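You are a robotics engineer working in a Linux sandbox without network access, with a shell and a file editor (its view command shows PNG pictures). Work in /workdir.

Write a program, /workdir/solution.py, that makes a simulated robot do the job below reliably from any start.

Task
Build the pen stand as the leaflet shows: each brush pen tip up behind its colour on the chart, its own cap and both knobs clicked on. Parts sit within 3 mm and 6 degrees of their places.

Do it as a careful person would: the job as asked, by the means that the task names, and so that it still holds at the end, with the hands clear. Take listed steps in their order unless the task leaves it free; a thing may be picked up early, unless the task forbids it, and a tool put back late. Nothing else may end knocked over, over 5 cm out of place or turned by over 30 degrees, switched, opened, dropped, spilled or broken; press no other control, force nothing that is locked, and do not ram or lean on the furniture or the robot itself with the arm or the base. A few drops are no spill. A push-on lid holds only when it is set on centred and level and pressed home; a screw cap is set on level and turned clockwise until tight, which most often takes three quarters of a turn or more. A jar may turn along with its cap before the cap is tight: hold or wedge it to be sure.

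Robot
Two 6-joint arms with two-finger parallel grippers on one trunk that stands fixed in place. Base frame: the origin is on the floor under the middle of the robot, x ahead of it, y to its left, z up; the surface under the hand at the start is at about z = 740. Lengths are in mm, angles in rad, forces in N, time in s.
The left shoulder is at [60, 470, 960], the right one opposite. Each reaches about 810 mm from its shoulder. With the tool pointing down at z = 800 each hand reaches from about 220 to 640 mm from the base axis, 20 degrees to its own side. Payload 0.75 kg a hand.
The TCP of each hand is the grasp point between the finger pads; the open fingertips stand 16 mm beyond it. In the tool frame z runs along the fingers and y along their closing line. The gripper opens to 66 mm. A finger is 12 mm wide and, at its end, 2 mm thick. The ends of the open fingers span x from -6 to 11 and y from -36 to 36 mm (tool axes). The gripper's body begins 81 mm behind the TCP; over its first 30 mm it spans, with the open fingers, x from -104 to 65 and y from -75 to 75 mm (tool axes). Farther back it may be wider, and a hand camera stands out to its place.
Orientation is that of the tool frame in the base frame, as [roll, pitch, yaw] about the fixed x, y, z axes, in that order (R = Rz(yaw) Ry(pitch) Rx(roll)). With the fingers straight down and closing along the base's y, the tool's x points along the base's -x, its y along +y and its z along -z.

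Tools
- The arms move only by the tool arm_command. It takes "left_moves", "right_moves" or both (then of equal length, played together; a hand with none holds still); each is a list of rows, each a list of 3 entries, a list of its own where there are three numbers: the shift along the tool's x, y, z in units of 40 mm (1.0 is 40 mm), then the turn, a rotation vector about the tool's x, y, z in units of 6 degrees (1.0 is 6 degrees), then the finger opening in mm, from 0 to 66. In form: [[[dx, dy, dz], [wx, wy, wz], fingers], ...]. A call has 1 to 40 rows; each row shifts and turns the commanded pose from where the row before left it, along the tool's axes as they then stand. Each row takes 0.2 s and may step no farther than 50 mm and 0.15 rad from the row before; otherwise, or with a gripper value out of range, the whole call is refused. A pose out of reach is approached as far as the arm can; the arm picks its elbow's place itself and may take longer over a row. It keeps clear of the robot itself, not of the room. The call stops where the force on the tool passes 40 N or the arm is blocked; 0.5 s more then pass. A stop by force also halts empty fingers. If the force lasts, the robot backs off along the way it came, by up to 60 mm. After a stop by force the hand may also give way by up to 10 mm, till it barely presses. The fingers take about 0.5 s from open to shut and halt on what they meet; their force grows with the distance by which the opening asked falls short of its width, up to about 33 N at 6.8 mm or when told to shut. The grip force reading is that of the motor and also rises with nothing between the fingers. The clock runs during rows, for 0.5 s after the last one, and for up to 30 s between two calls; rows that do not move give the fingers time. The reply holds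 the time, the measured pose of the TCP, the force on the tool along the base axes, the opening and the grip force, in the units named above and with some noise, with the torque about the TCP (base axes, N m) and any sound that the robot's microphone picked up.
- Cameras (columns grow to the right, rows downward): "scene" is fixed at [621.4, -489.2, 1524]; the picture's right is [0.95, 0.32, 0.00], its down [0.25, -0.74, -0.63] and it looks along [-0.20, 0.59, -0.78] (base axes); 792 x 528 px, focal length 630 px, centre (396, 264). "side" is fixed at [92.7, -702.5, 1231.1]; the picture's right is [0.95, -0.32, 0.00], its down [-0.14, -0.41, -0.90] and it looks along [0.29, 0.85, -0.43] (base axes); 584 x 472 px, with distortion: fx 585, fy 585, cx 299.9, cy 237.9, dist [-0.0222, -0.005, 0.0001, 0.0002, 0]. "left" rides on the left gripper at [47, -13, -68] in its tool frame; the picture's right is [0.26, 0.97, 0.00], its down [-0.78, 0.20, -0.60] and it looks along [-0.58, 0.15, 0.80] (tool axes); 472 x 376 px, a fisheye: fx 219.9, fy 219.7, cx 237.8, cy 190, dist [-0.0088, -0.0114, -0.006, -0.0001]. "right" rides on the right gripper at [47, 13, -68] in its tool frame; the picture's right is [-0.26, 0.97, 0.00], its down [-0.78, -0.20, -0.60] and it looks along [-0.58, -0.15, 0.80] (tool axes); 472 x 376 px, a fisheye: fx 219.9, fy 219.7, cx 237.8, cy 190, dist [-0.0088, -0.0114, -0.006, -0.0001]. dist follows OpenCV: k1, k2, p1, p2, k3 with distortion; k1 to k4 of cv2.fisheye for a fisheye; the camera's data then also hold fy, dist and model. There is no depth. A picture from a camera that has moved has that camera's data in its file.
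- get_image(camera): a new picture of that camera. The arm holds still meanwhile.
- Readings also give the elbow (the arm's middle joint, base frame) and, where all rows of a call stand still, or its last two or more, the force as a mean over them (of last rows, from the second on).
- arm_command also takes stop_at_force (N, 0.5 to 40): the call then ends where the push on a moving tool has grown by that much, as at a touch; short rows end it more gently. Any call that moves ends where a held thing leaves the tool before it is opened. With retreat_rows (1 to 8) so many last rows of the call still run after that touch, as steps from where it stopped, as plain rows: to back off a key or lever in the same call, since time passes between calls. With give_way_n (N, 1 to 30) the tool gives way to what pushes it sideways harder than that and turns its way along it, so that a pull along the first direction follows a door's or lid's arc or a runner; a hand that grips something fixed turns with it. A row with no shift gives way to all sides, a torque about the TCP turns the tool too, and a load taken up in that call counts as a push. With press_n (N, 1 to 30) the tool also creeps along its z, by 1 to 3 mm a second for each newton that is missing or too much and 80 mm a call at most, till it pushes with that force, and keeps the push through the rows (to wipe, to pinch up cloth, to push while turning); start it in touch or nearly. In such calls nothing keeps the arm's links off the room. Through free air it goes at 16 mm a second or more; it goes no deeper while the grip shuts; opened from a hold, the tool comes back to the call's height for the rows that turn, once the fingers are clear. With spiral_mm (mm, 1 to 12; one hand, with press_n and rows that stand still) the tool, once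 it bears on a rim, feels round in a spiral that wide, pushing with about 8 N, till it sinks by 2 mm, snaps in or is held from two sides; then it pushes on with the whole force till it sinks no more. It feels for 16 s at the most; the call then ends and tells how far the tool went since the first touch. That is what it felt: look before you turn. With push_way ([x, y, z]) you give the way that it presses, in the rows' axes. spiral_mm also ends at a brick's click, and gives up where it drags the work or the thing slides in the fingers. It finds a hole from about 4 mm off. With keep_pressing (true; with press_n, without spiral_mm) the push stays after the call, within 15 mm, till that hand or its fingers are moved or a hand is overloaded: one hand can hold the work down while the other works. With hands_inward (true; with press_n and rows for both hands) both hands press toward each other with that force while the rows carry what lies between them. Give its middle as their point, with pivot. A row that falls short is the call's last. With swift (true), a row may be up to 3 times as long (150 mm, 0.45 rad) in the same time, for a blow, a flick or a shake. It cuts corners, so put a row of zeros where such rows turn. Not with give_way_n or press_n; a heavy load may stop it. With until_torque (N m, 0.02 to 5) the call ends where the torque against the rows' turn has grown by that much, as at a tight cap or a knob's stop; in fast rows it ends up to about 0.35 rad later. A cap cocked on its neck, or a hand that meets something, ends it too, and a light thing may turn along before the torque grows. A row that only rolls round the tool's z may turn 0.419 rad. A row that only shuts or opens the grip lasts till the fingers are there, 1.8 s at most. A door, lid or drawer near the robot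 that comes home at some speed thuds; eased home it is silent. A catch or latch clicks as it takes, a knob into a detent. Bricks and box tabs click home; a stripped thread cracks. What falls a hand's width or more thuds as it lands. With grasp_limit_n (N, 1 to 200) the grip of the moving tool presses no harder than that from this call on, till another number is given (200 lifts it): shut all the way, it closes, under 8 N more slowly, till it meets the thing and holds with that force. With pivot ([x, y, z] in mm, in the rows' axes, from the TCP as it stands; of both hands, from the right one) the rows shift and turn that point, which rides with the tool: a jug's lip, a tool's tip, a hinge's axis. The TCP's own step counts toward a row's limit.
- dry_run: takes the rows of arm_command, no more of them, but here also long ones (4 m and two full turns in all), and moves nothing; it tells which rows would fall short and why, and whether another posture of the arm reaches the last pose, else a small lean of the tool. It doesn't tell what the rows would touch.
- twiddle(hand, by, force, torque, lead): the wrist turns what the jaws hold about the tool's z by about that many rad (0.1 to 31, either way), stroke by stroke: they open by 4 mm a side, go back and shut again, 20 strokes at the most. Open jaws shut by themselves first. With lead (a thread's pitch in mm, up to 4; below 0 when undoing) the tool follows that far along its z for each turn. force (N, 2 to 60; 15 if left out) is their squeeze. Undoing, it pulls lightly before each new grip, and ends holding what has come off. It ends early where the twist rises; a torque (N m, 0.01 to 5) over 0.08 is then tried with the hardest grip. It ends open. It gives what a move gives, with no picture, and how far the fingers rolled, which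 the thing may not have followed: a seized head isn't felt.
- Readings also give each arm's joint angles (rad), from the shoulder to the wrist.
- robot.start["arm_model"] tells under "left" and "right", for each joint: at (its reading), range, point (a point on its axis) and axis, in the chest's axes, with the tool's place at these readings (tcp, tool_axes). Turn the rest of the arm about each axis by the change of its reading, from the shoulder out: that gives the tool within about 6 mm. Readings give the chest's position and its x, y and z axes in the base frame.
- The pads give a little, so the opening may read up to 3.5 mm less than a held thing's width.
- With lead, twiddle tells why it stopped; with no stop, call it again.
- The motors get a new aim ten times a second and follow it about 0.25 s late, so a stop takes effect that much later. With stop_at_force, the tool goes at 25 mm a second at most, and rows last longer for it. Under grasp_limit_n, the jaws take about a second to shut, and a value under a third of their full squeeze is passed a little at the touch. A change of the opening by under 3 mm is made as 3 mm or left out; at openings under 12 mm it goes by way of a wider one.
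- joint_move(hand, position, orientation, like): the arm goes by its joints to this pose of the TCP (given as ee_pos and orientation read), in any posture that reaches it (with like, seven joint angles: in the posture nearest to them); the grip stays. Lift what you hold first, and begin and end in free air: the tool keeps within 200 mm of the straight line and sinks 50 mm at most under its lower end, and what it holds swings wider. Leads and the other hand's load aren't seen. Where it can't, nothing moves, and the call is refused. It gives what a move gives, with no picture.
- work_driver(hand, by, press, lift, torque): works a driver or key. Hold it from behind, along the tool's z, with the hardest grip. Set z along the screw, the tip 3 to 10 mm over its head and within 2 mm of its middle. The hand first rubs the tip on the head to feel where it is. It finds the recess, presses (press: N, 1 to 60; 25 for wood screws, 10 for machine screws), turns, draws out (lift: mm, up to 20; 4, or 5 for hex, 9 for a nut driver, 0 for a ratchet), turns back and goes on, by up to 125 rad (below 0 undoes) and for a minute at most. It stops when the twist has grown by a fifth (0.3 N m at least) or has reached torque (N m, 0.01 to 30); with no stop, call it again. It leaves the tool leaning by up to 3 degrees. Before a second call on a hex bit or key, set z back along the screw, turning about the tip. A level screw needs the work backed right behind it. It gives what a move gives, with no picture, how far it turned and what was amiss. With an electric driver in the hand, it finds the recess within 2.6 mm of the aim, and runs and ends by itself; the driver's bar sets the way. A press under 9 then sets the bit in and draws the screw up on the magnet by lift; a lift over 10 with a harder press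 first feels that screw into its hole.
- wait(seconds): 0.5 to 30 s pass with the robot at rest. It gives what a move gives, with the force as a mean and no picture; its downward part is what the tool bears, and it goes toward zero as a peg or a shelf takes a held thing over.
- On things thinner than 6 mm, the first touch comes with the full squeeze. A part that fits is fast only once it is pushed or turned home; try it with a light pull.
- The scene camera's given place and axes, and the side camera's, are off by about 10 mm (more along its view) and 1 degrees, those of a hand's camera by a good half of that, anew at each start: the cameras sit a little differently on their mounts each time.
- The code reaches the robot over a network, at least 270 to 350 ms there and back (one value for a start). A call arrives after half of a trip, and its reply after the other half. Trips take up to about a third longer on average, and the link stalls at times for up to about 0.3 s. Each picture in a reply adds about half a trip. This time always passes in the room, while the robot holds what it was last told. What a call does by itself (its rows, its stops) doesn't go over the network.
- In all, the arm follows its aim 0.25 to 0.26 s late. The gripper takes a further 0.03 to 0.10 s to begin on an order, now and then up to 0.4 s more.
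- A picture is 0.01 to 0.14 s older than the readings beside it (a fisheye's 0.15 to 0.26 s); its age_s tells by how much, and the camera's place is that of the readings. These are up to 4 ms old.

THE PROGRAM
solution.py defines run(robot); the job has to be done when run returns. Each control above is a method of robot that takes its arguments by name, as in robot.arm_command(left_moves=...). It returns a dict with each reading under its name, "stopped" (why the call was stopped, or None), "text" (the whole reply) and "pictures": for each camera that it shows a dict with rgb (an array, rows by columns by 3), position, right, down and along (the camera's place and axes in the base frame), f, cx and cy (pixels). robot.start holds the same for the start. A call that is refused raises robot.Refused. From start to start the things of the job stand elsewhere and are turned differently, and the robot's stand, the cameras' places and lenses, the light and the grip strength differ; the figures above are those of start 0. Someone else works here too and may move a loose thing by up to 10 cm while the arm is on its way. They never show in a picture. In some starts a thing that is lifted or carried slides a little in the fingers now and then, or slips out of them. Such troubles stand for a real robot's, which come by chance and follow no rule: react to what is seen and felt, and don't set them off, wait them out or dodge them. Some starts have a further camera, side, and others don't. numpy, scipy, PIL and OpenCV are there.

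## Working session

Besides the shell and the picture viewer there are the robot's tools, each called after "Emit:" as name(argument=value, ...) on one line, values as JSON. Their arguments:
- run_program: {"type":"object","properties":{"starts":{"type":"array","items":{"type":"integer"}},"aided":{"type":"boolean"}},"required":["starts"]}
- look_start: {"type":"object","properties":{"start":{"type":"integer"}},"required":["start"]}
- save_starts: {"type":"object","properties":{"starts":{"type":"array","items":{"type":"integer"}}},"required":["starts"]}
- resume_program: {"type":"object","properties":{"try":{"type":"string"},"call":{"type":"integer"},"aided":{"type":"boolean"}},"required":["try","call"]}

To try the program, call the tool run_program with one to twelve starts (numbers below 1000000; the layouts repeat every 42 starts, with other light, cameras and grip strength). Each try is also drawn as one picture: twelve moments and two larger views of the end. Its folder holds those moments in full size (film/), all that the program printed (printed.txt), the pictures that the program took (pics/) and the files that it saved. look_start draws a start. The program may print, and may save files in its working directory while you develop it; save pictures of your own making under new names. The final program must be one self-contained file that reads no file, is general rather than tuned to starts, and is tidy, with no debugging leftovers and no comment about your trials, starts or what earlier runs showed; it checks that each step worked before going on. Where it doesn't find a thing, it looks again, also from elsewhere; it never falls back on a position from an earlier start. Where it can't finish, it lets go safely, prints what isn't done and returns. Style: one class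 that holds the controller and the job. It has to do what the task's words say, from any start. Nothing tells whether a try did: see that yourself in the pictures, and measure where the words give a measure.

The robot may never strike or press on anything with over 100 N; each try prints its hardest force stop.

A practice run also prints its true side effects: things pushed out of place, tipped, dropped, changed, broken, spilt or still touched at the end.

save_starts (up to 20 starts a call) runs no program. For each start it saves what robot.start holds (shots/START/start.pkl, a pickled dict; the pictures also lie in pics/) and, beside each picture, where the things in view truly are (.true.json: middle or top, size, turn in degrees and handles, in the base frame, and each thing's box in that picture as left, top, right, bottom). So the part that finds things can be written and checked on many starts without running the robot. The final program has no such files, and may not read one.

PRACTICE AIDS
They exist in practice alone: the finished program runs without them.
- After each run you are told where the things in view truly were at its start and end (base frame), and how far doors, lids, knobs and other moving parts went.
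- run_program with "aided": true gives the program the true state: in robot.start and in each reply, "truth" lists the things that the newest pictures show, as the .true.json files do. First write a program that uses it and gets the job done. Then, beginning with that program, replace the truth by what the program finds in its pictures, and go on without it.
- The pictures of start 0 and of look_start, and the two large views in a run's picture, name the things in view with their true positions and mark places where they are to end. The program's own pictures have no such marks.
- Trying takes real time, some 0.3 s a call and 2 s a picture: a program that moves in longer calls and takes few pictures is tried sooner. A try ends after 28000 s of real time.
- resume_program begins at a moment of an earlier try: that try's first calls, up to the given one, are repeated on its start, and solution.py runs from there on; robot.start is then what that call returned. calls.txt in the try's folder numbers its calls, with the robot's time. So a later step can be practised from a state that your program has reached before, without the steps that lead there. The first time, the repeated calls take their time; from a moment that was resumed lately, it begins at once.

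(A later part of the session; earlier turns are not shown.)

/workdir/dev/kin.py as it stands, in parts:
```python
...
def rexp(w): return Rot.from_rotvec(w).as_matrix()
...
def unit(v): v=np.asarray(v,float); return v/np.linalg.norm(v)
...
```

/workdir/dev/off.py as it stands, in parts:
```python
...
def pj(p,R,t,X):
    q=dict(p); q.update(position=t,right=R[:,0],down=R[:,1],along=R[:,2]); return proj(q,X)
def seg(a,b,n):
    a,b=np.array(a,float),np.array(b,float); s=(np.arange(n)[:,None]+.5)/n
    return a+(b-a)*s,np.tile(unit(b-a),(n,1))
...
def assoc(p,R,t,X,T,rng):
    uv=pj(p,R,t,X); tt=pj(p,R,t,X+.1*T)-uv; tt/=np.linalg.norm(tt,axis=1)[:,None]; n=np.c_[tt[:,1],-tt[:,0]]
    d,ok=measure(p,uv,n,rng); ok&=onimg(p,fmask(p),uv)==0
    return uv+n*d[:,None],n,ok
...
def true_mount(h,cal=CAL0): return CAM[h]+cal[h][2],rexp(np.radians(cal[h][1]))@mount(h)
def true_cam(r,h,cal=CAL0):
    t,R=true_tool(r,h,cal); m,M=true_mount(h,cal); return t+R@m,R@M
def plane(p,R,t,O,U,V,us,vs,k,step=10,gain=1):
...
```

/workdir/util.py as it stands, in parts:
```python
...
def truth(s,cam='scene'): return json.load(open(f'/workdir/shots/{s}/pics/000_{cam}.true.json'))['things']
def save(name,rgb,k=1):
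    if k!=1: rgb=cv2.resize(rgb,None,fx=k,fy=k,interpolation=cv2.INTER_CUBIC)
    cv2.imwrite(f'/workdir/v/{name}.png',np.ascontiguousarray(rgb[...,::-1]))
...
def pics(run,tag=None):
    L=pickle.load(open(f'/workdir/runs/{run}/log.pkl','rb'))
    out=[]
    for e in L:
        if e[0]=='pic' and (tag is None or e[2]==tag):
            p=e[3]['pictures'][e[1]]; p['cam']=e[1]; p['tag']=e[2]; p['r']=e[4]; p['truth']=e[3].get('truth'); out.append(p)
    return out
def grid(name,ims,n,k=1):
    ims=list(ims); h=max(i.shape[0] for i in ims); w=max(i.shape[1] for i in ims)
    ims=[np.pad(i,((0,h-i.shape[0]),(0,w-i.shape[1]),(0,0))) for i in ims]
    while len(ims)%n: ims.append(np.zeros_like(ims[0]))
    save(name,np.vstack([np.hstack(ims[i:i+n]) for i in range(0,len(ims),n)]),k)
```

View /workdir/v/a.png

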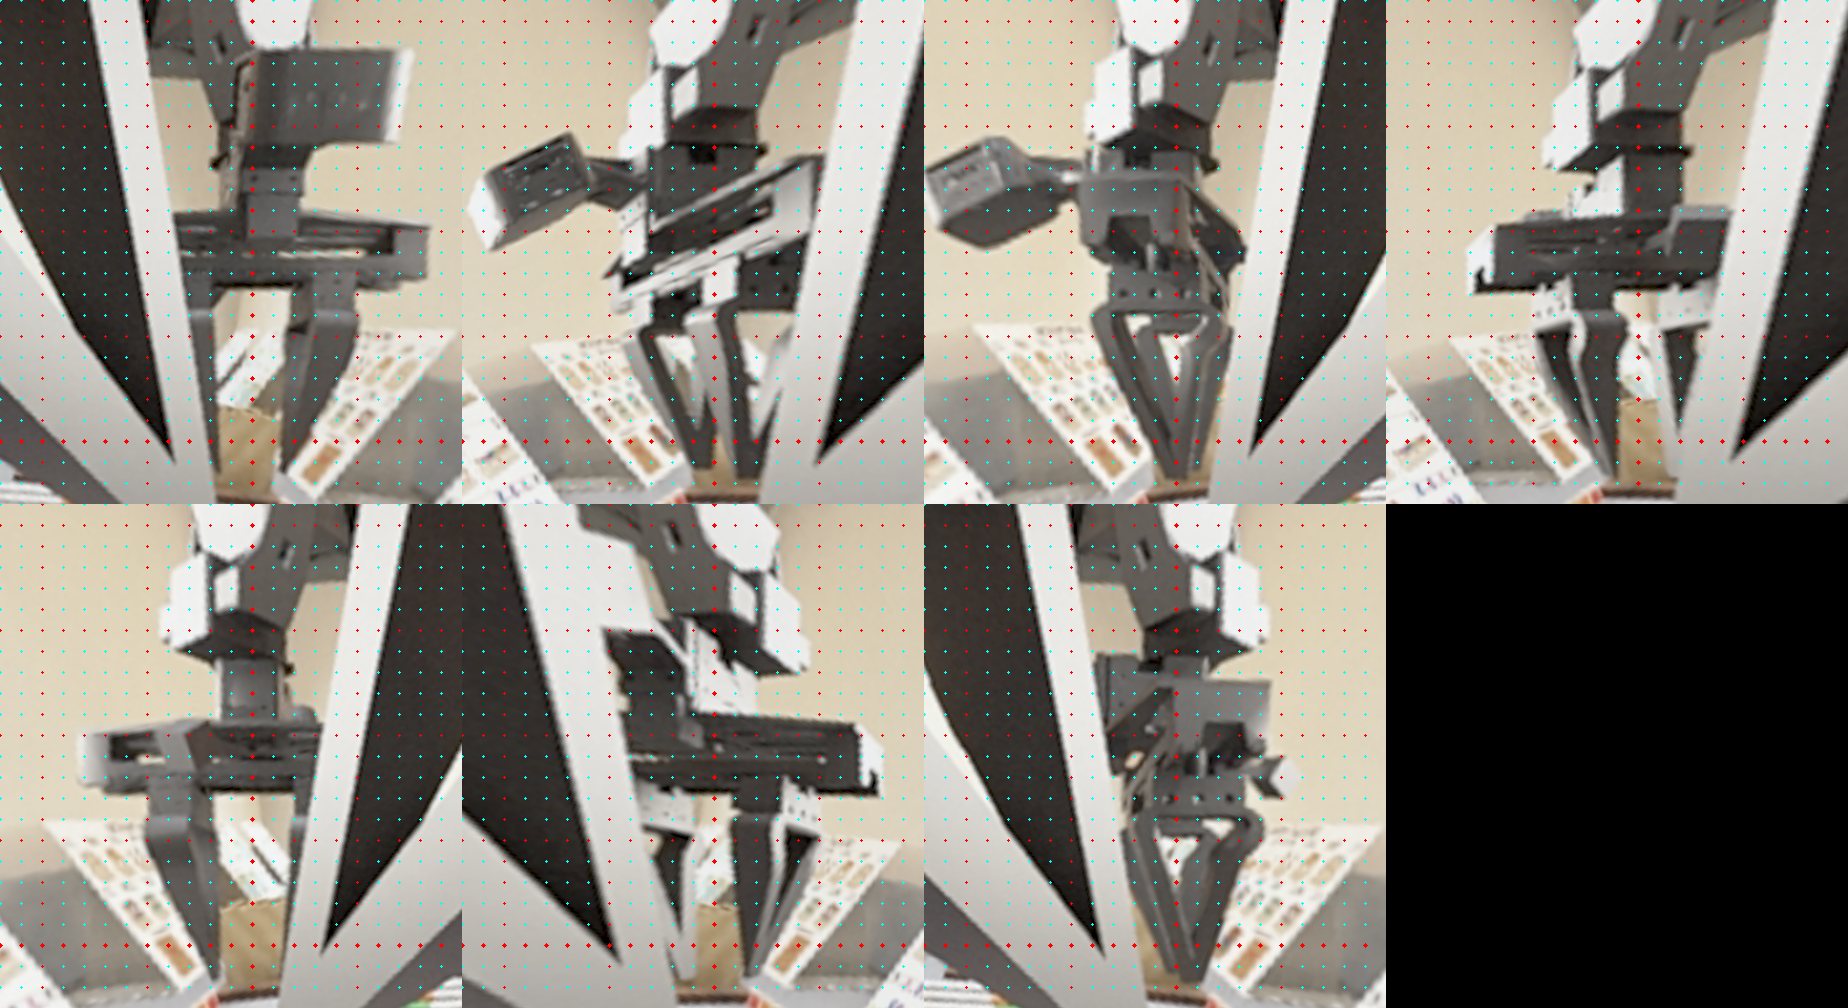

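```bash
cd /workdir/dev; export OMP_NUM_THREADS=1; python3 -c "
from off import *
P=pics('006_start0','own')
ims=[]
for i in (6,9):
    im=cv2.resize(np.uint8(255*(P[i]['rgb'][90:]/255.)**.55),None,fx=2,fy=2,interpolation=cv2.INTER_CUBIC); ims.append(im)
for i in (0,3):
    im=cv2.resize(np.uint8(255*(P[i]['rgb'][90:]/255.)**.55),None,fx=2,fy=2,interpolation=cv2.INTER_CUBIC); ims.append(im)
grid('a',ims,2)
"
```

```text
(no output)
```

View /workdir/v/a.png

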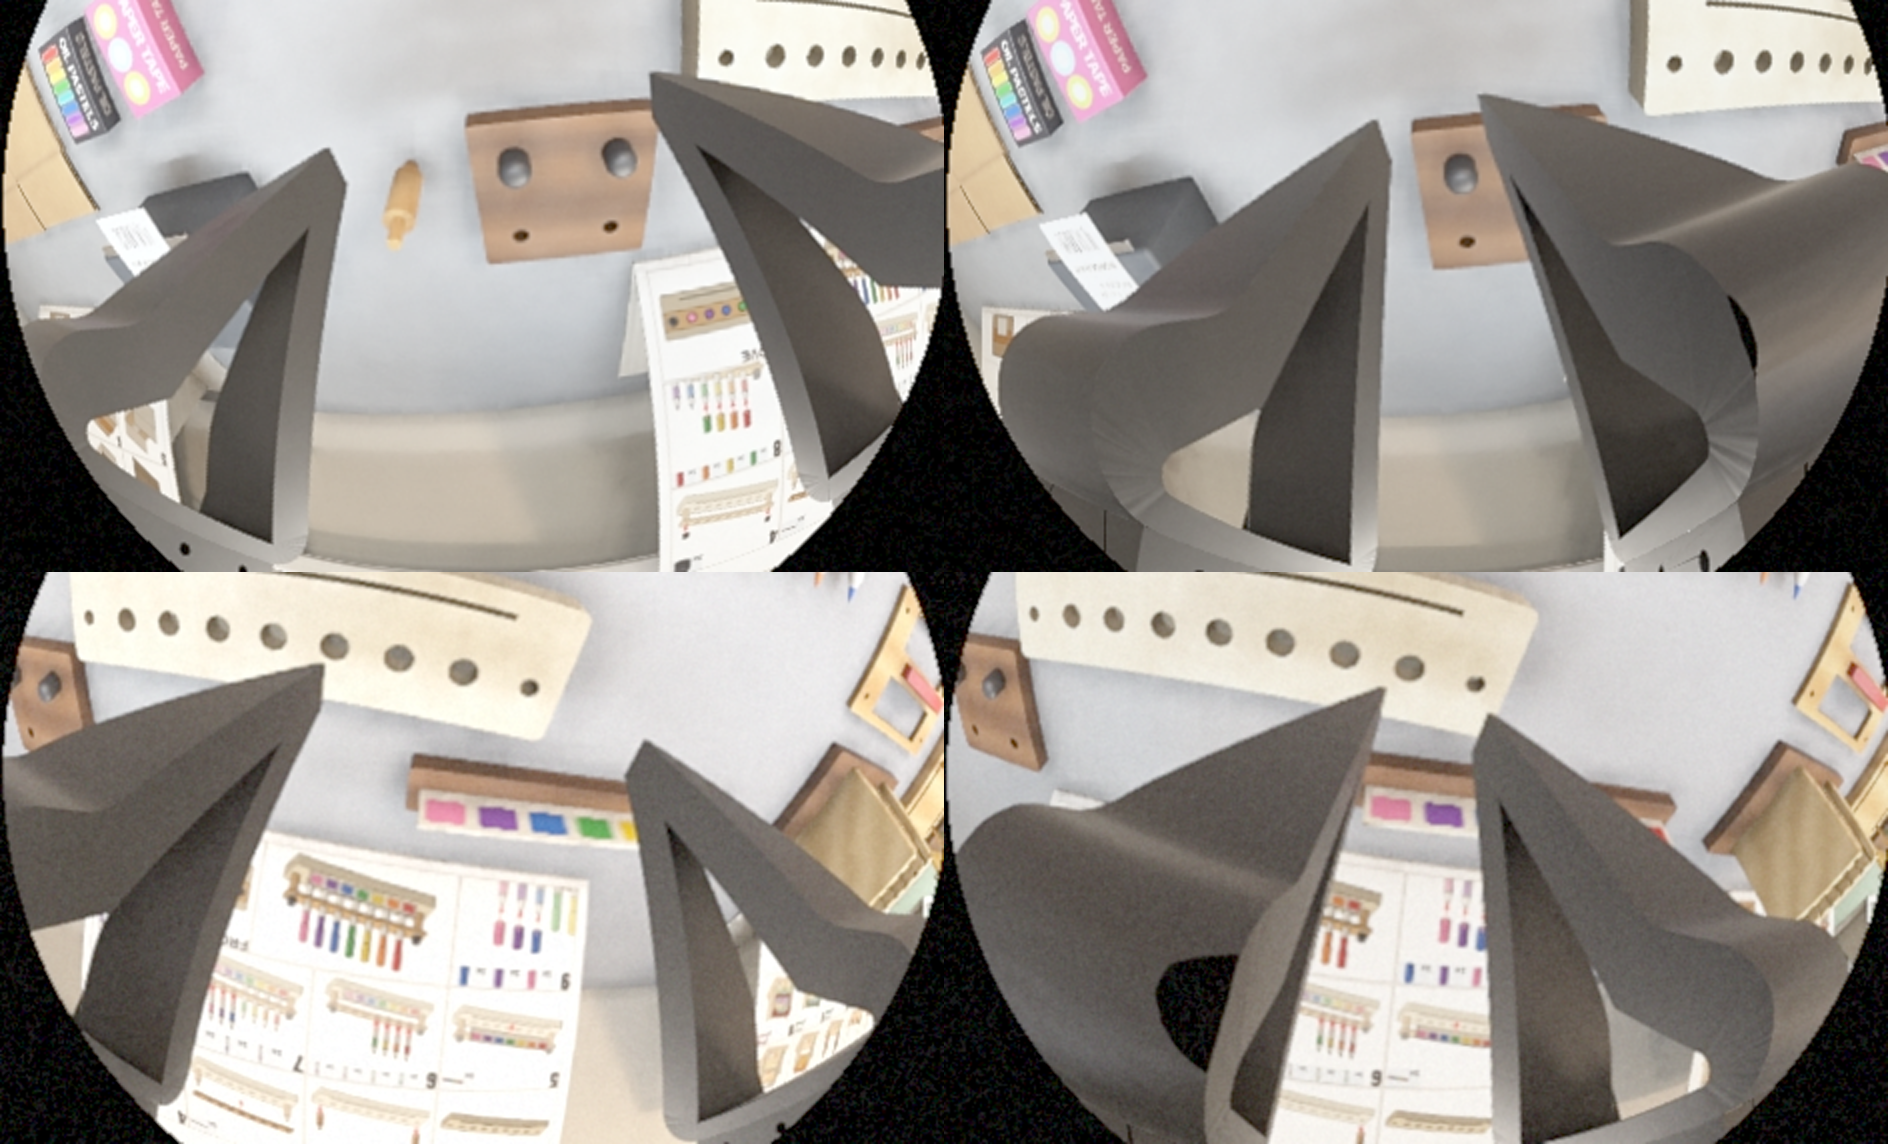

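```bash
cd /workdir/dev; export OMP_NUM_THREADS=1; cat > fit4.py <<'E'
from off import *
np.set_printoptions(precision=2,suppress=True,linewidth=170)
P=[p for p in pics('006_start0','own')]
def ray(p,u):
    x,y=(u[0]-p['cx'])/p['f'],(u[1]-p['cy'])/p['fy']; d=np.hypot(x,y); t=d; k=p['dist']
    for i in range(8): t=d/(1+k[0]*t**2+k[1]*t**4+k[2]*t**6+k[3]*t**8)
    return np.array([x/d*np.sin(t),y/d*np.sin(t),np.cos(t)])
# vertices clicked on the 2x pictures: (picture, side, u, v)
def tri(obs,name):
    A=[];b=[]
    for i,s,u,v in obs:
        p=P[i]; m,M=true_mount(p['cam']); d=M@ray(p,((u%944-.5)/2,(v%572-.5)/2+90)); g=p['r'][p['cam']+'_gripper_width']
        S=np.diag([1,s,1.]); N=np.eye(3)-np.outer(d,d); A.append(N@S); b.append(N@(m-[0,s*g/2,0]))
    x=np.linalg.lstsq(np.vstack(A),np.hstack(b),rcond=None); print(name,x[0],np.sqrt(x[1]/len(obs))); return x[0]
tri([(6,-1,329,148),(6,1,651,72),(9,-1,1376,120),(9,1,1480,95),(0,-1,323,662),(0,1,645,740),(3,-1,1385,687),(3,1,1489,713)],'A')
tri([(6,-1,346,183),(6,1,652,113),(9,-1,1391,159),(0,-1,321,705),(0,1,626,777),(3,1,1473,755)],'B')
tri([(6,-1,308,230),(6,1,697,146),(9,-1,1368,205),(0,-1,278,745),(0,1,666,818),(3,1,1504,805)],'hole')
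tri([(6,1,925,152),(9,-1,1122,307),(9,1,1770,180),(0,-1,25,757),(3,-1,1108,806),(3,1,1757,918),(6,-1,72,320),(0,1,868,913)],'C')
tri([(6,-1,303,550),(6,1,812,497),(9,-1,1375,562),(0,-1,183,1090),(0,1,665,1135)],'D')
def edges(x,s,g):
    A=np.array([x[0],x[1],x[2]]);B=np.array([x[3],x[4],x[5]]);C=np.array([x[6],x[7],-30]);D=np.array([x[8],x[9],-50]);A2=np.array([x[10],x[11],x[2]])
    E=[seg(A2+(C-A2)*.05,C,20),seg(B+(A-B)*.15,A+(B-A)*.15,6),seg(D,B+(D-B)*.05,20)]
    X,T=np.vstack([e[0] for e in E]),np.vstack([e[1] for e in E]); return (X+[0,g/2,0])*[1,s,1],T*[1,s,1]*-s
x=np.r_[5,0,16,-5,0,16,22,14,-25,0,5,1,np.zeros(12)]
import sys
x[:12]=eval(sys.argv[1]) if len(sys.argv)>1 else x[:12]
def cam(x,h):
    m,M=true_mount(h); k=12 if h=='left' else 18; return rexp(x[k:k+3]/100)@M,m+x[k+3:k+6]
for rng in(5,3,2,2):
    O=[]
    for p in P:
        p['mask']=np.zeros(p['rgb'].shape[:2],np.uint8); g=p['r'][p['cam']+'_gripper_width']
        if g<15: continue
        for s in(-1,1):
            u,n,ok=assoc(p,*cam(x,p['cam']),*edges(x,s,g),rng); O.append((p,s,g,u,n,ok))
    f=lambda x:np.concatenate([((pj(p,*cam(x,p['cam']),edges(x,s,g)[0])-u)*n).sum(1)[ok]-.25 for p,s,g,u,n,ok in O]+[x[12:]*3,(x[10:11]-x[0])*3])
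    S=least_squares(f,x,loss='cauchy',f_scale=.15*rng); x=S.x; print(x,np.median(abs(S.fun))*1.48,len(S.fun))
ims=[]
for p in (P[0],P[3],P[6],P[9]):
    im=cv2.resize(p['rgb'],None,fx=2,fy=2)
    for s in(-1,1):
        for u in pj(p,*cam(x,p['cam']),edges(x,s,p['r'][p['cam']+'_gripper_width'])[0]): cv2.circle(im,(int(u[0]*2+1),int(u[1]*2+1)),1,(255,0,0),-1)
    ims.append(im[200:600,100:844])
grid('a',ims,2)
E
python3 fit4.py
```

```text
A [ 8.45  0.42 14.9 ] [0.33]
B [-0.15 -0.32 13.21] [0.45]
hole [ 1.99  2.3  -3.59] [0.68]
C [ 20.42  21.14 -38.9 ] [1.84]
D [-24.07   6.4  -56.56] [1.13]
[ 37.21   2.81 -58.92   4.9   -1.65  32.71  22.01  14.53 -26.75   1.16  37.21  17.63   0.08  -0.02  -0.08  -0.16   0.04   0.03   0.1    0.03  -0.03   0.16  -0.01  -0.03] 1.4545058388792655 96
[ 38.27   8.1  -61.97   4.47  -2.03  32.85  22.66  13.72 -25.12   1.19  38.26  19.07   0.05   0.01  -0.06  -0.01   0.02   0.03   0.05  -0.01  -0.09   0.01   0.07  -0.03] 1.529123236126174 110
[ 38.75   6.2  -63.08   4.29  -1.81  34.05  22.8   13.78 -24.26   0.99  38.75  19.16  -0.01   0.01  -0.03  -0.     0.03   0.     0.02  -0.01  -0.05   0.     0.01  -0.  ] 0.3569672726463265 73
[ 36.98   6.72 -58.86   3.85  -1.63  34.39  22.78  13.82 -24.1    0.91  36.98  18.26  -0.01   0.01   0.02  -0.02   0.04   0.01   0.01  -0.01  -0.01   0.02  -0.01  -0.01] 0.411633116466741 73
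```

```bash
cd /workdir/dev; export OMP_NUM_THREADS=1; sed -i 's/T\*\[1,s,1\]\*-s/T*[1,s,1]*s/' fit4.py; python3 fit4.py "[8.45,0,14.9,-.15,-.3,13.2,18.4,17.8,-21.8,5.8,8.45,.8]" | tail -4
```

```text
[  8.51   0.01  15.07  -1.38  -0.16  14.63  17.68  21.21 -24.86   6.52   8.51   1.61  -0.25   0.03   0.44  -0.03  -0.14  -0.06  -0.04  -0.03   0.48   0.03   0.15   0.06] 0.16294482953519077 640
[  8.47   0.    15.03  -1.4   -0.16  14.69  17.53  21.66 -24.91   6.52   8.47   1.77  -0.23   0.02   0.48  -0.01  -0.12  -0.06  -0.01  -0.02   0.49   0.01   0.17   0.06] 0.17957294505320603 662
[  8.47  -0.07  14.83  -1.36  -0.19  14.6   17.55  21.62 -24.91   6.52   8.47   1.97  -0.25   0.02   0.52  -0.01  -0.1   -0.07   0.01  -0.02   0.5    0.01   0.18   0.07] 0.19425981333767622 594
[  8.5   -0.05  14.91  -1.41  -0.17  14.61  17.54  21.64 -24.91   6.52   8.5    1.84  -0.23   0.03   0.53  -0.02  -0.08  -0.06  -0.    -0.03   0.47   0.02   0.15   0.06] 0.1835487332442519 593
```

View /workdir/v/a.png

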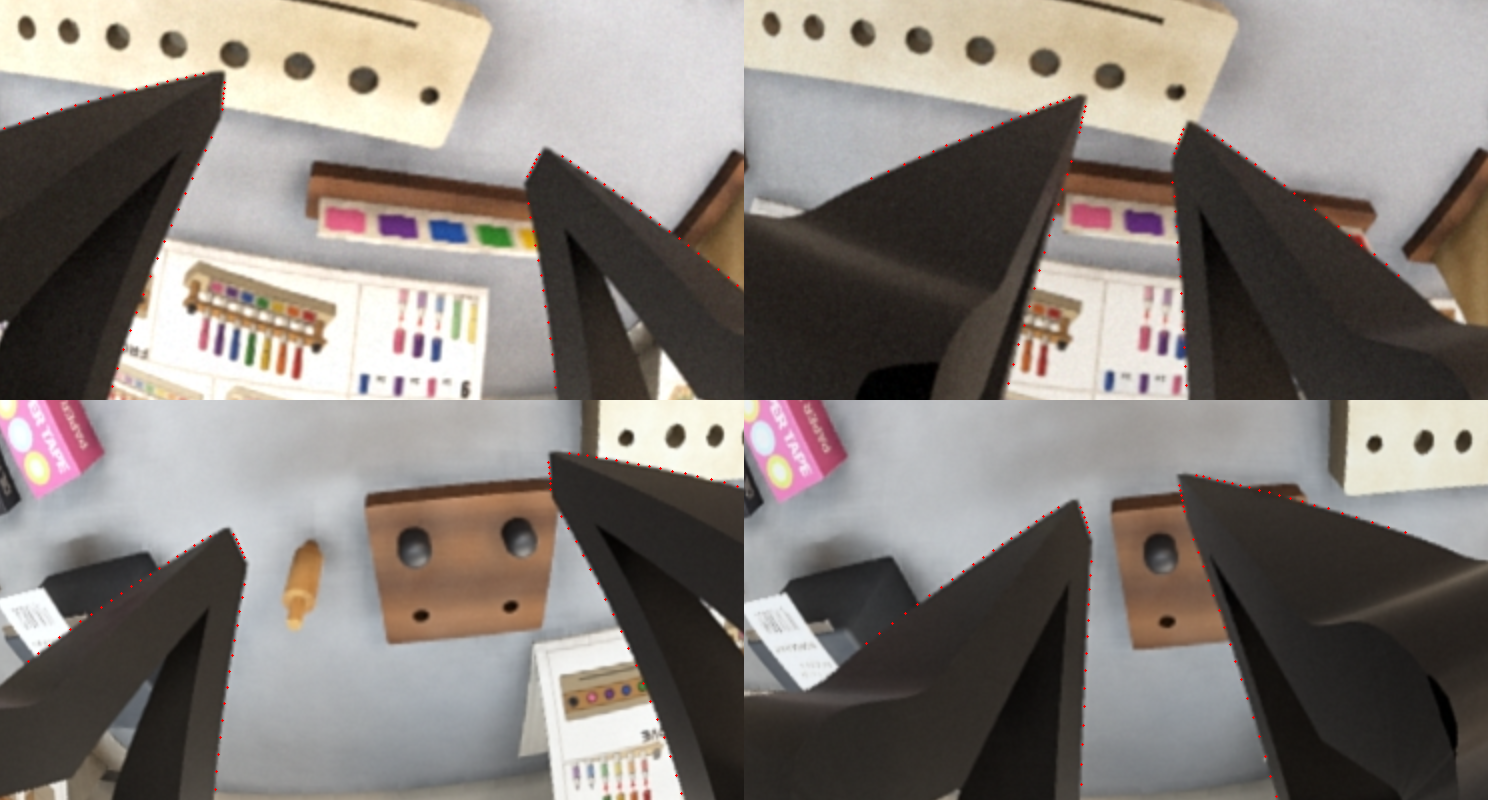

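```bash
cd /workdir/dev; export OMP_NUM_THREADS=1; python3 -c "
from off import *
P=pics('005_start0')
def rev(p,O,ax,us,vs,k):
    t,R=true_cam(p['r'],p['cam']); O=np.array(O,float); U=unit(np.cross(ax,t-O)); return plane(p,R,t,O,U,-np.array(ax),us,vs,k,10,1.2)
T=lambda n:[p for p in P if p['tag']==n]
Z=[0,0,1.]
ims=[rev(p,[(360,-270,740),(529,-232,740)][i%2],Z,(-16,16),(-80,10),8) for i,p in enumerate(T('pillar'))]
ims+=[rev(T('knob')[i],(526,-168,740),Z,(-16,16),(-60,10),8) for i in(0,2)]
ims+=[rev(T('pillar')[2],(526,-168,740),Z,(-16,16),(-60,10),8)]
grid('a',ims,7)
a=np.radians(12); ax=np.array([np.cos(a),np.sin(a),0])
ims=[rev(T('pen')[i],np.array([311,271,758.5]),ax,(-12,12),(-75,75),8).transpose(1,0,2) for i in(2,3)]
p=T('chart')[1]; t,R=true_cam(p['r'],'left'); a=np.radians(-86)
ims.append(plane(p,R,t,[559,287,740],[np.cos(a),np.sin(a),0],[0,0,-1],(-130,130),(-55,10),4.6,10))
ims.append(plane(p,R,t,[559,287,756],[np.cos(a),np.sin(a),0],[np.sin(a),-np.cos(a),0],(-130,130),(-20,25),4.6,10))
grid('b',ims,1)
"
```

```text
(no output)
```

View /workdir/v/a.png

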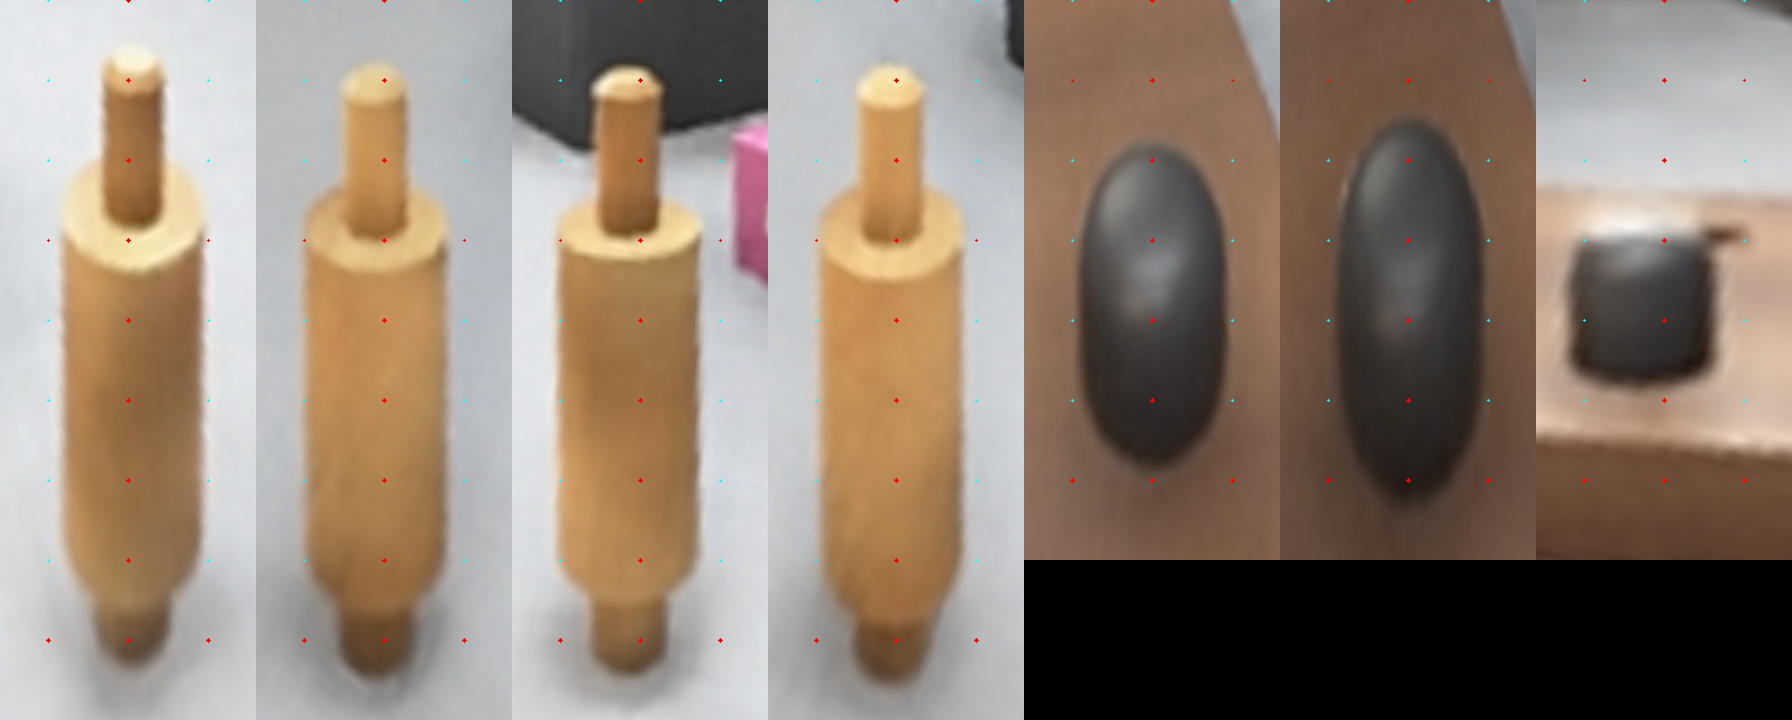

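View /workdir/v/b.png

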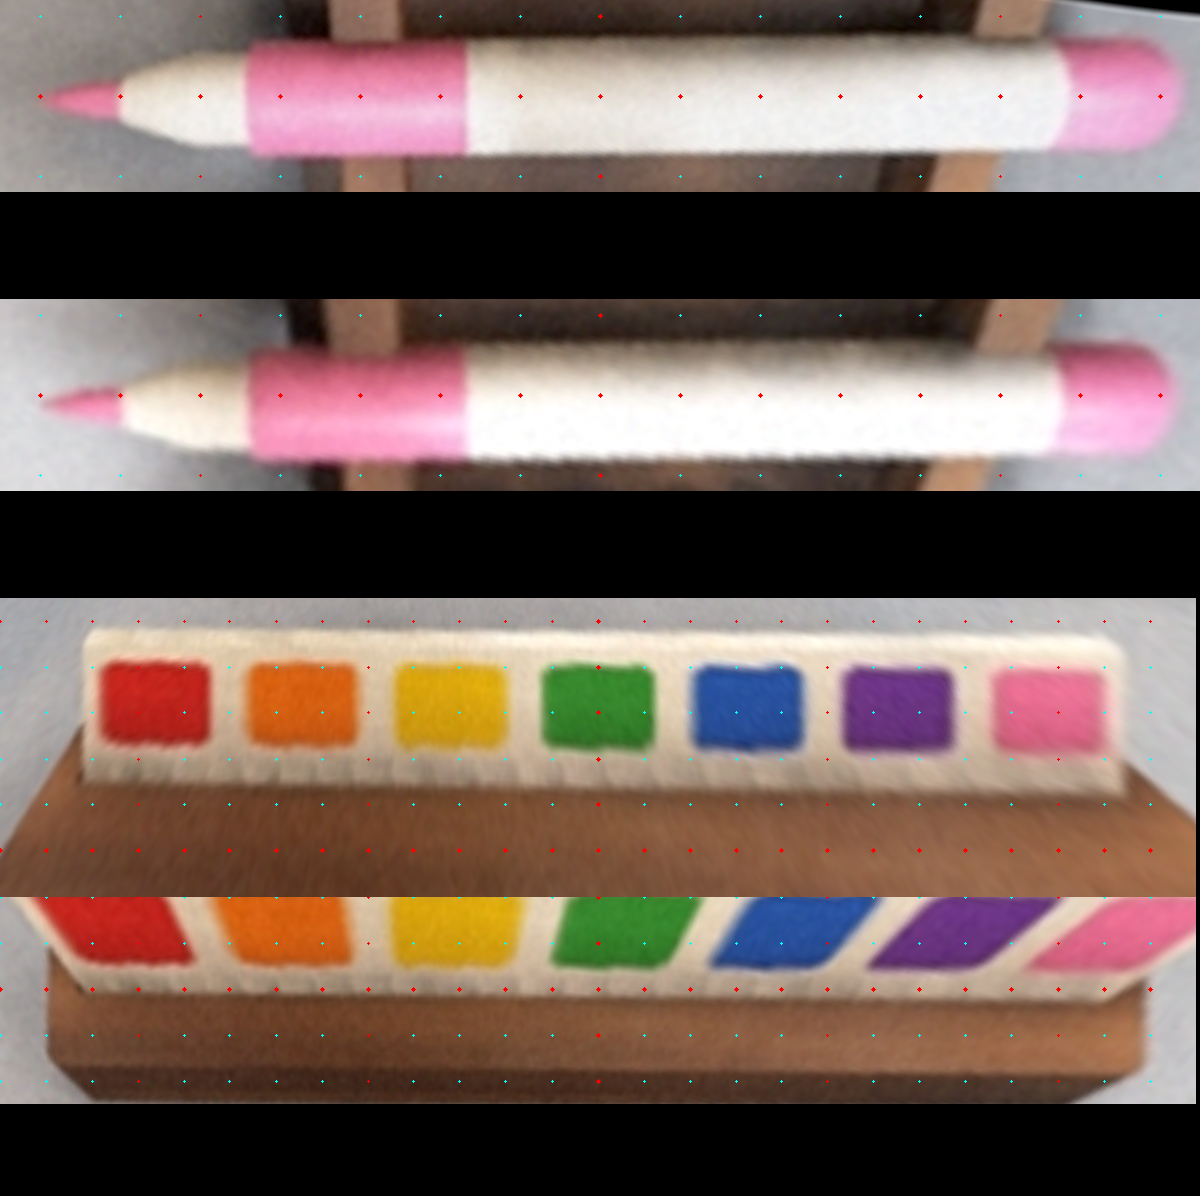

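```bash
cd /workdir/dev; export OMP_NUM_THREADS=1; python3 -c "
from off import *
print({tuple(t['foot_top_z']) for s in range(60) for t in truth(s) if 'foot' in t['name']},{(t['name'][-6:],tuple(t['size'])) for s in range(60) for t in truth(s)})
P=pics('005_start0')
T=lambda n:[p for p in P if p['tag']==n]
def top(p,O,yaw,us,vs,k):
    t,R=true_cam(p['r'],p['cam']); a=np.radians(yaw); return plane(p,R,t,O,[np.cos(a),np.sin(a),0],[np.sin(a),-np.cos(a),0],us,vs,k,10,1.2)
c=np.array([272,-7,750])+40*np.array([np.cos(np.radians(-97)),np.sin(np.radians(-97)),0])
ims=[top(T('deck')[2],[371,-77,760],-88,(-155,155),(-35,35),3),top(T('deck')[3],[371,-77,760],-88,(-155,155),(-35,35),3),top(T('cap')[1],c,-97,(-155,155),(-35,35),3),top(T('cap')[2],c,-97,(-155,155),(-35,35),3)]
grid('a',ims,2)
ims=[top(T('pen')[0],[311,271,746],-78,(-150,150),(-80,80),3),top(T('knob')[2],[528,-138,756],-93,(-70,70),(-100,40),3.4),top(T('knob')[0],[528,-138,756],-93,(-70,70),(-100,40),3.4)]
save('b',np.hstack([i[:470] for i in ims]))
save('a',np.vstack([cv2.imread('/workdir/v/a.png')[:,:1850,::-1],cv2.imread('/workdir/v/b.png')[:,:1850,::-1]]))
"
```

```text
{(740.0, 764.0)} {(' chart', (224.0, 3.0, 40.0)), ('d foot', (294.0, 76.0, 24.0)), ('pillar', (18.0, 18.0, 72.0)), ('r knob', (19.0, 19.0, 18.0)), ('n deck', (290.0, 32.0, 8.0)), ('sh pen', (14.0, 14.0, 137.0)), ('en cap', (17.0, 17.0, 36.0))}
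```

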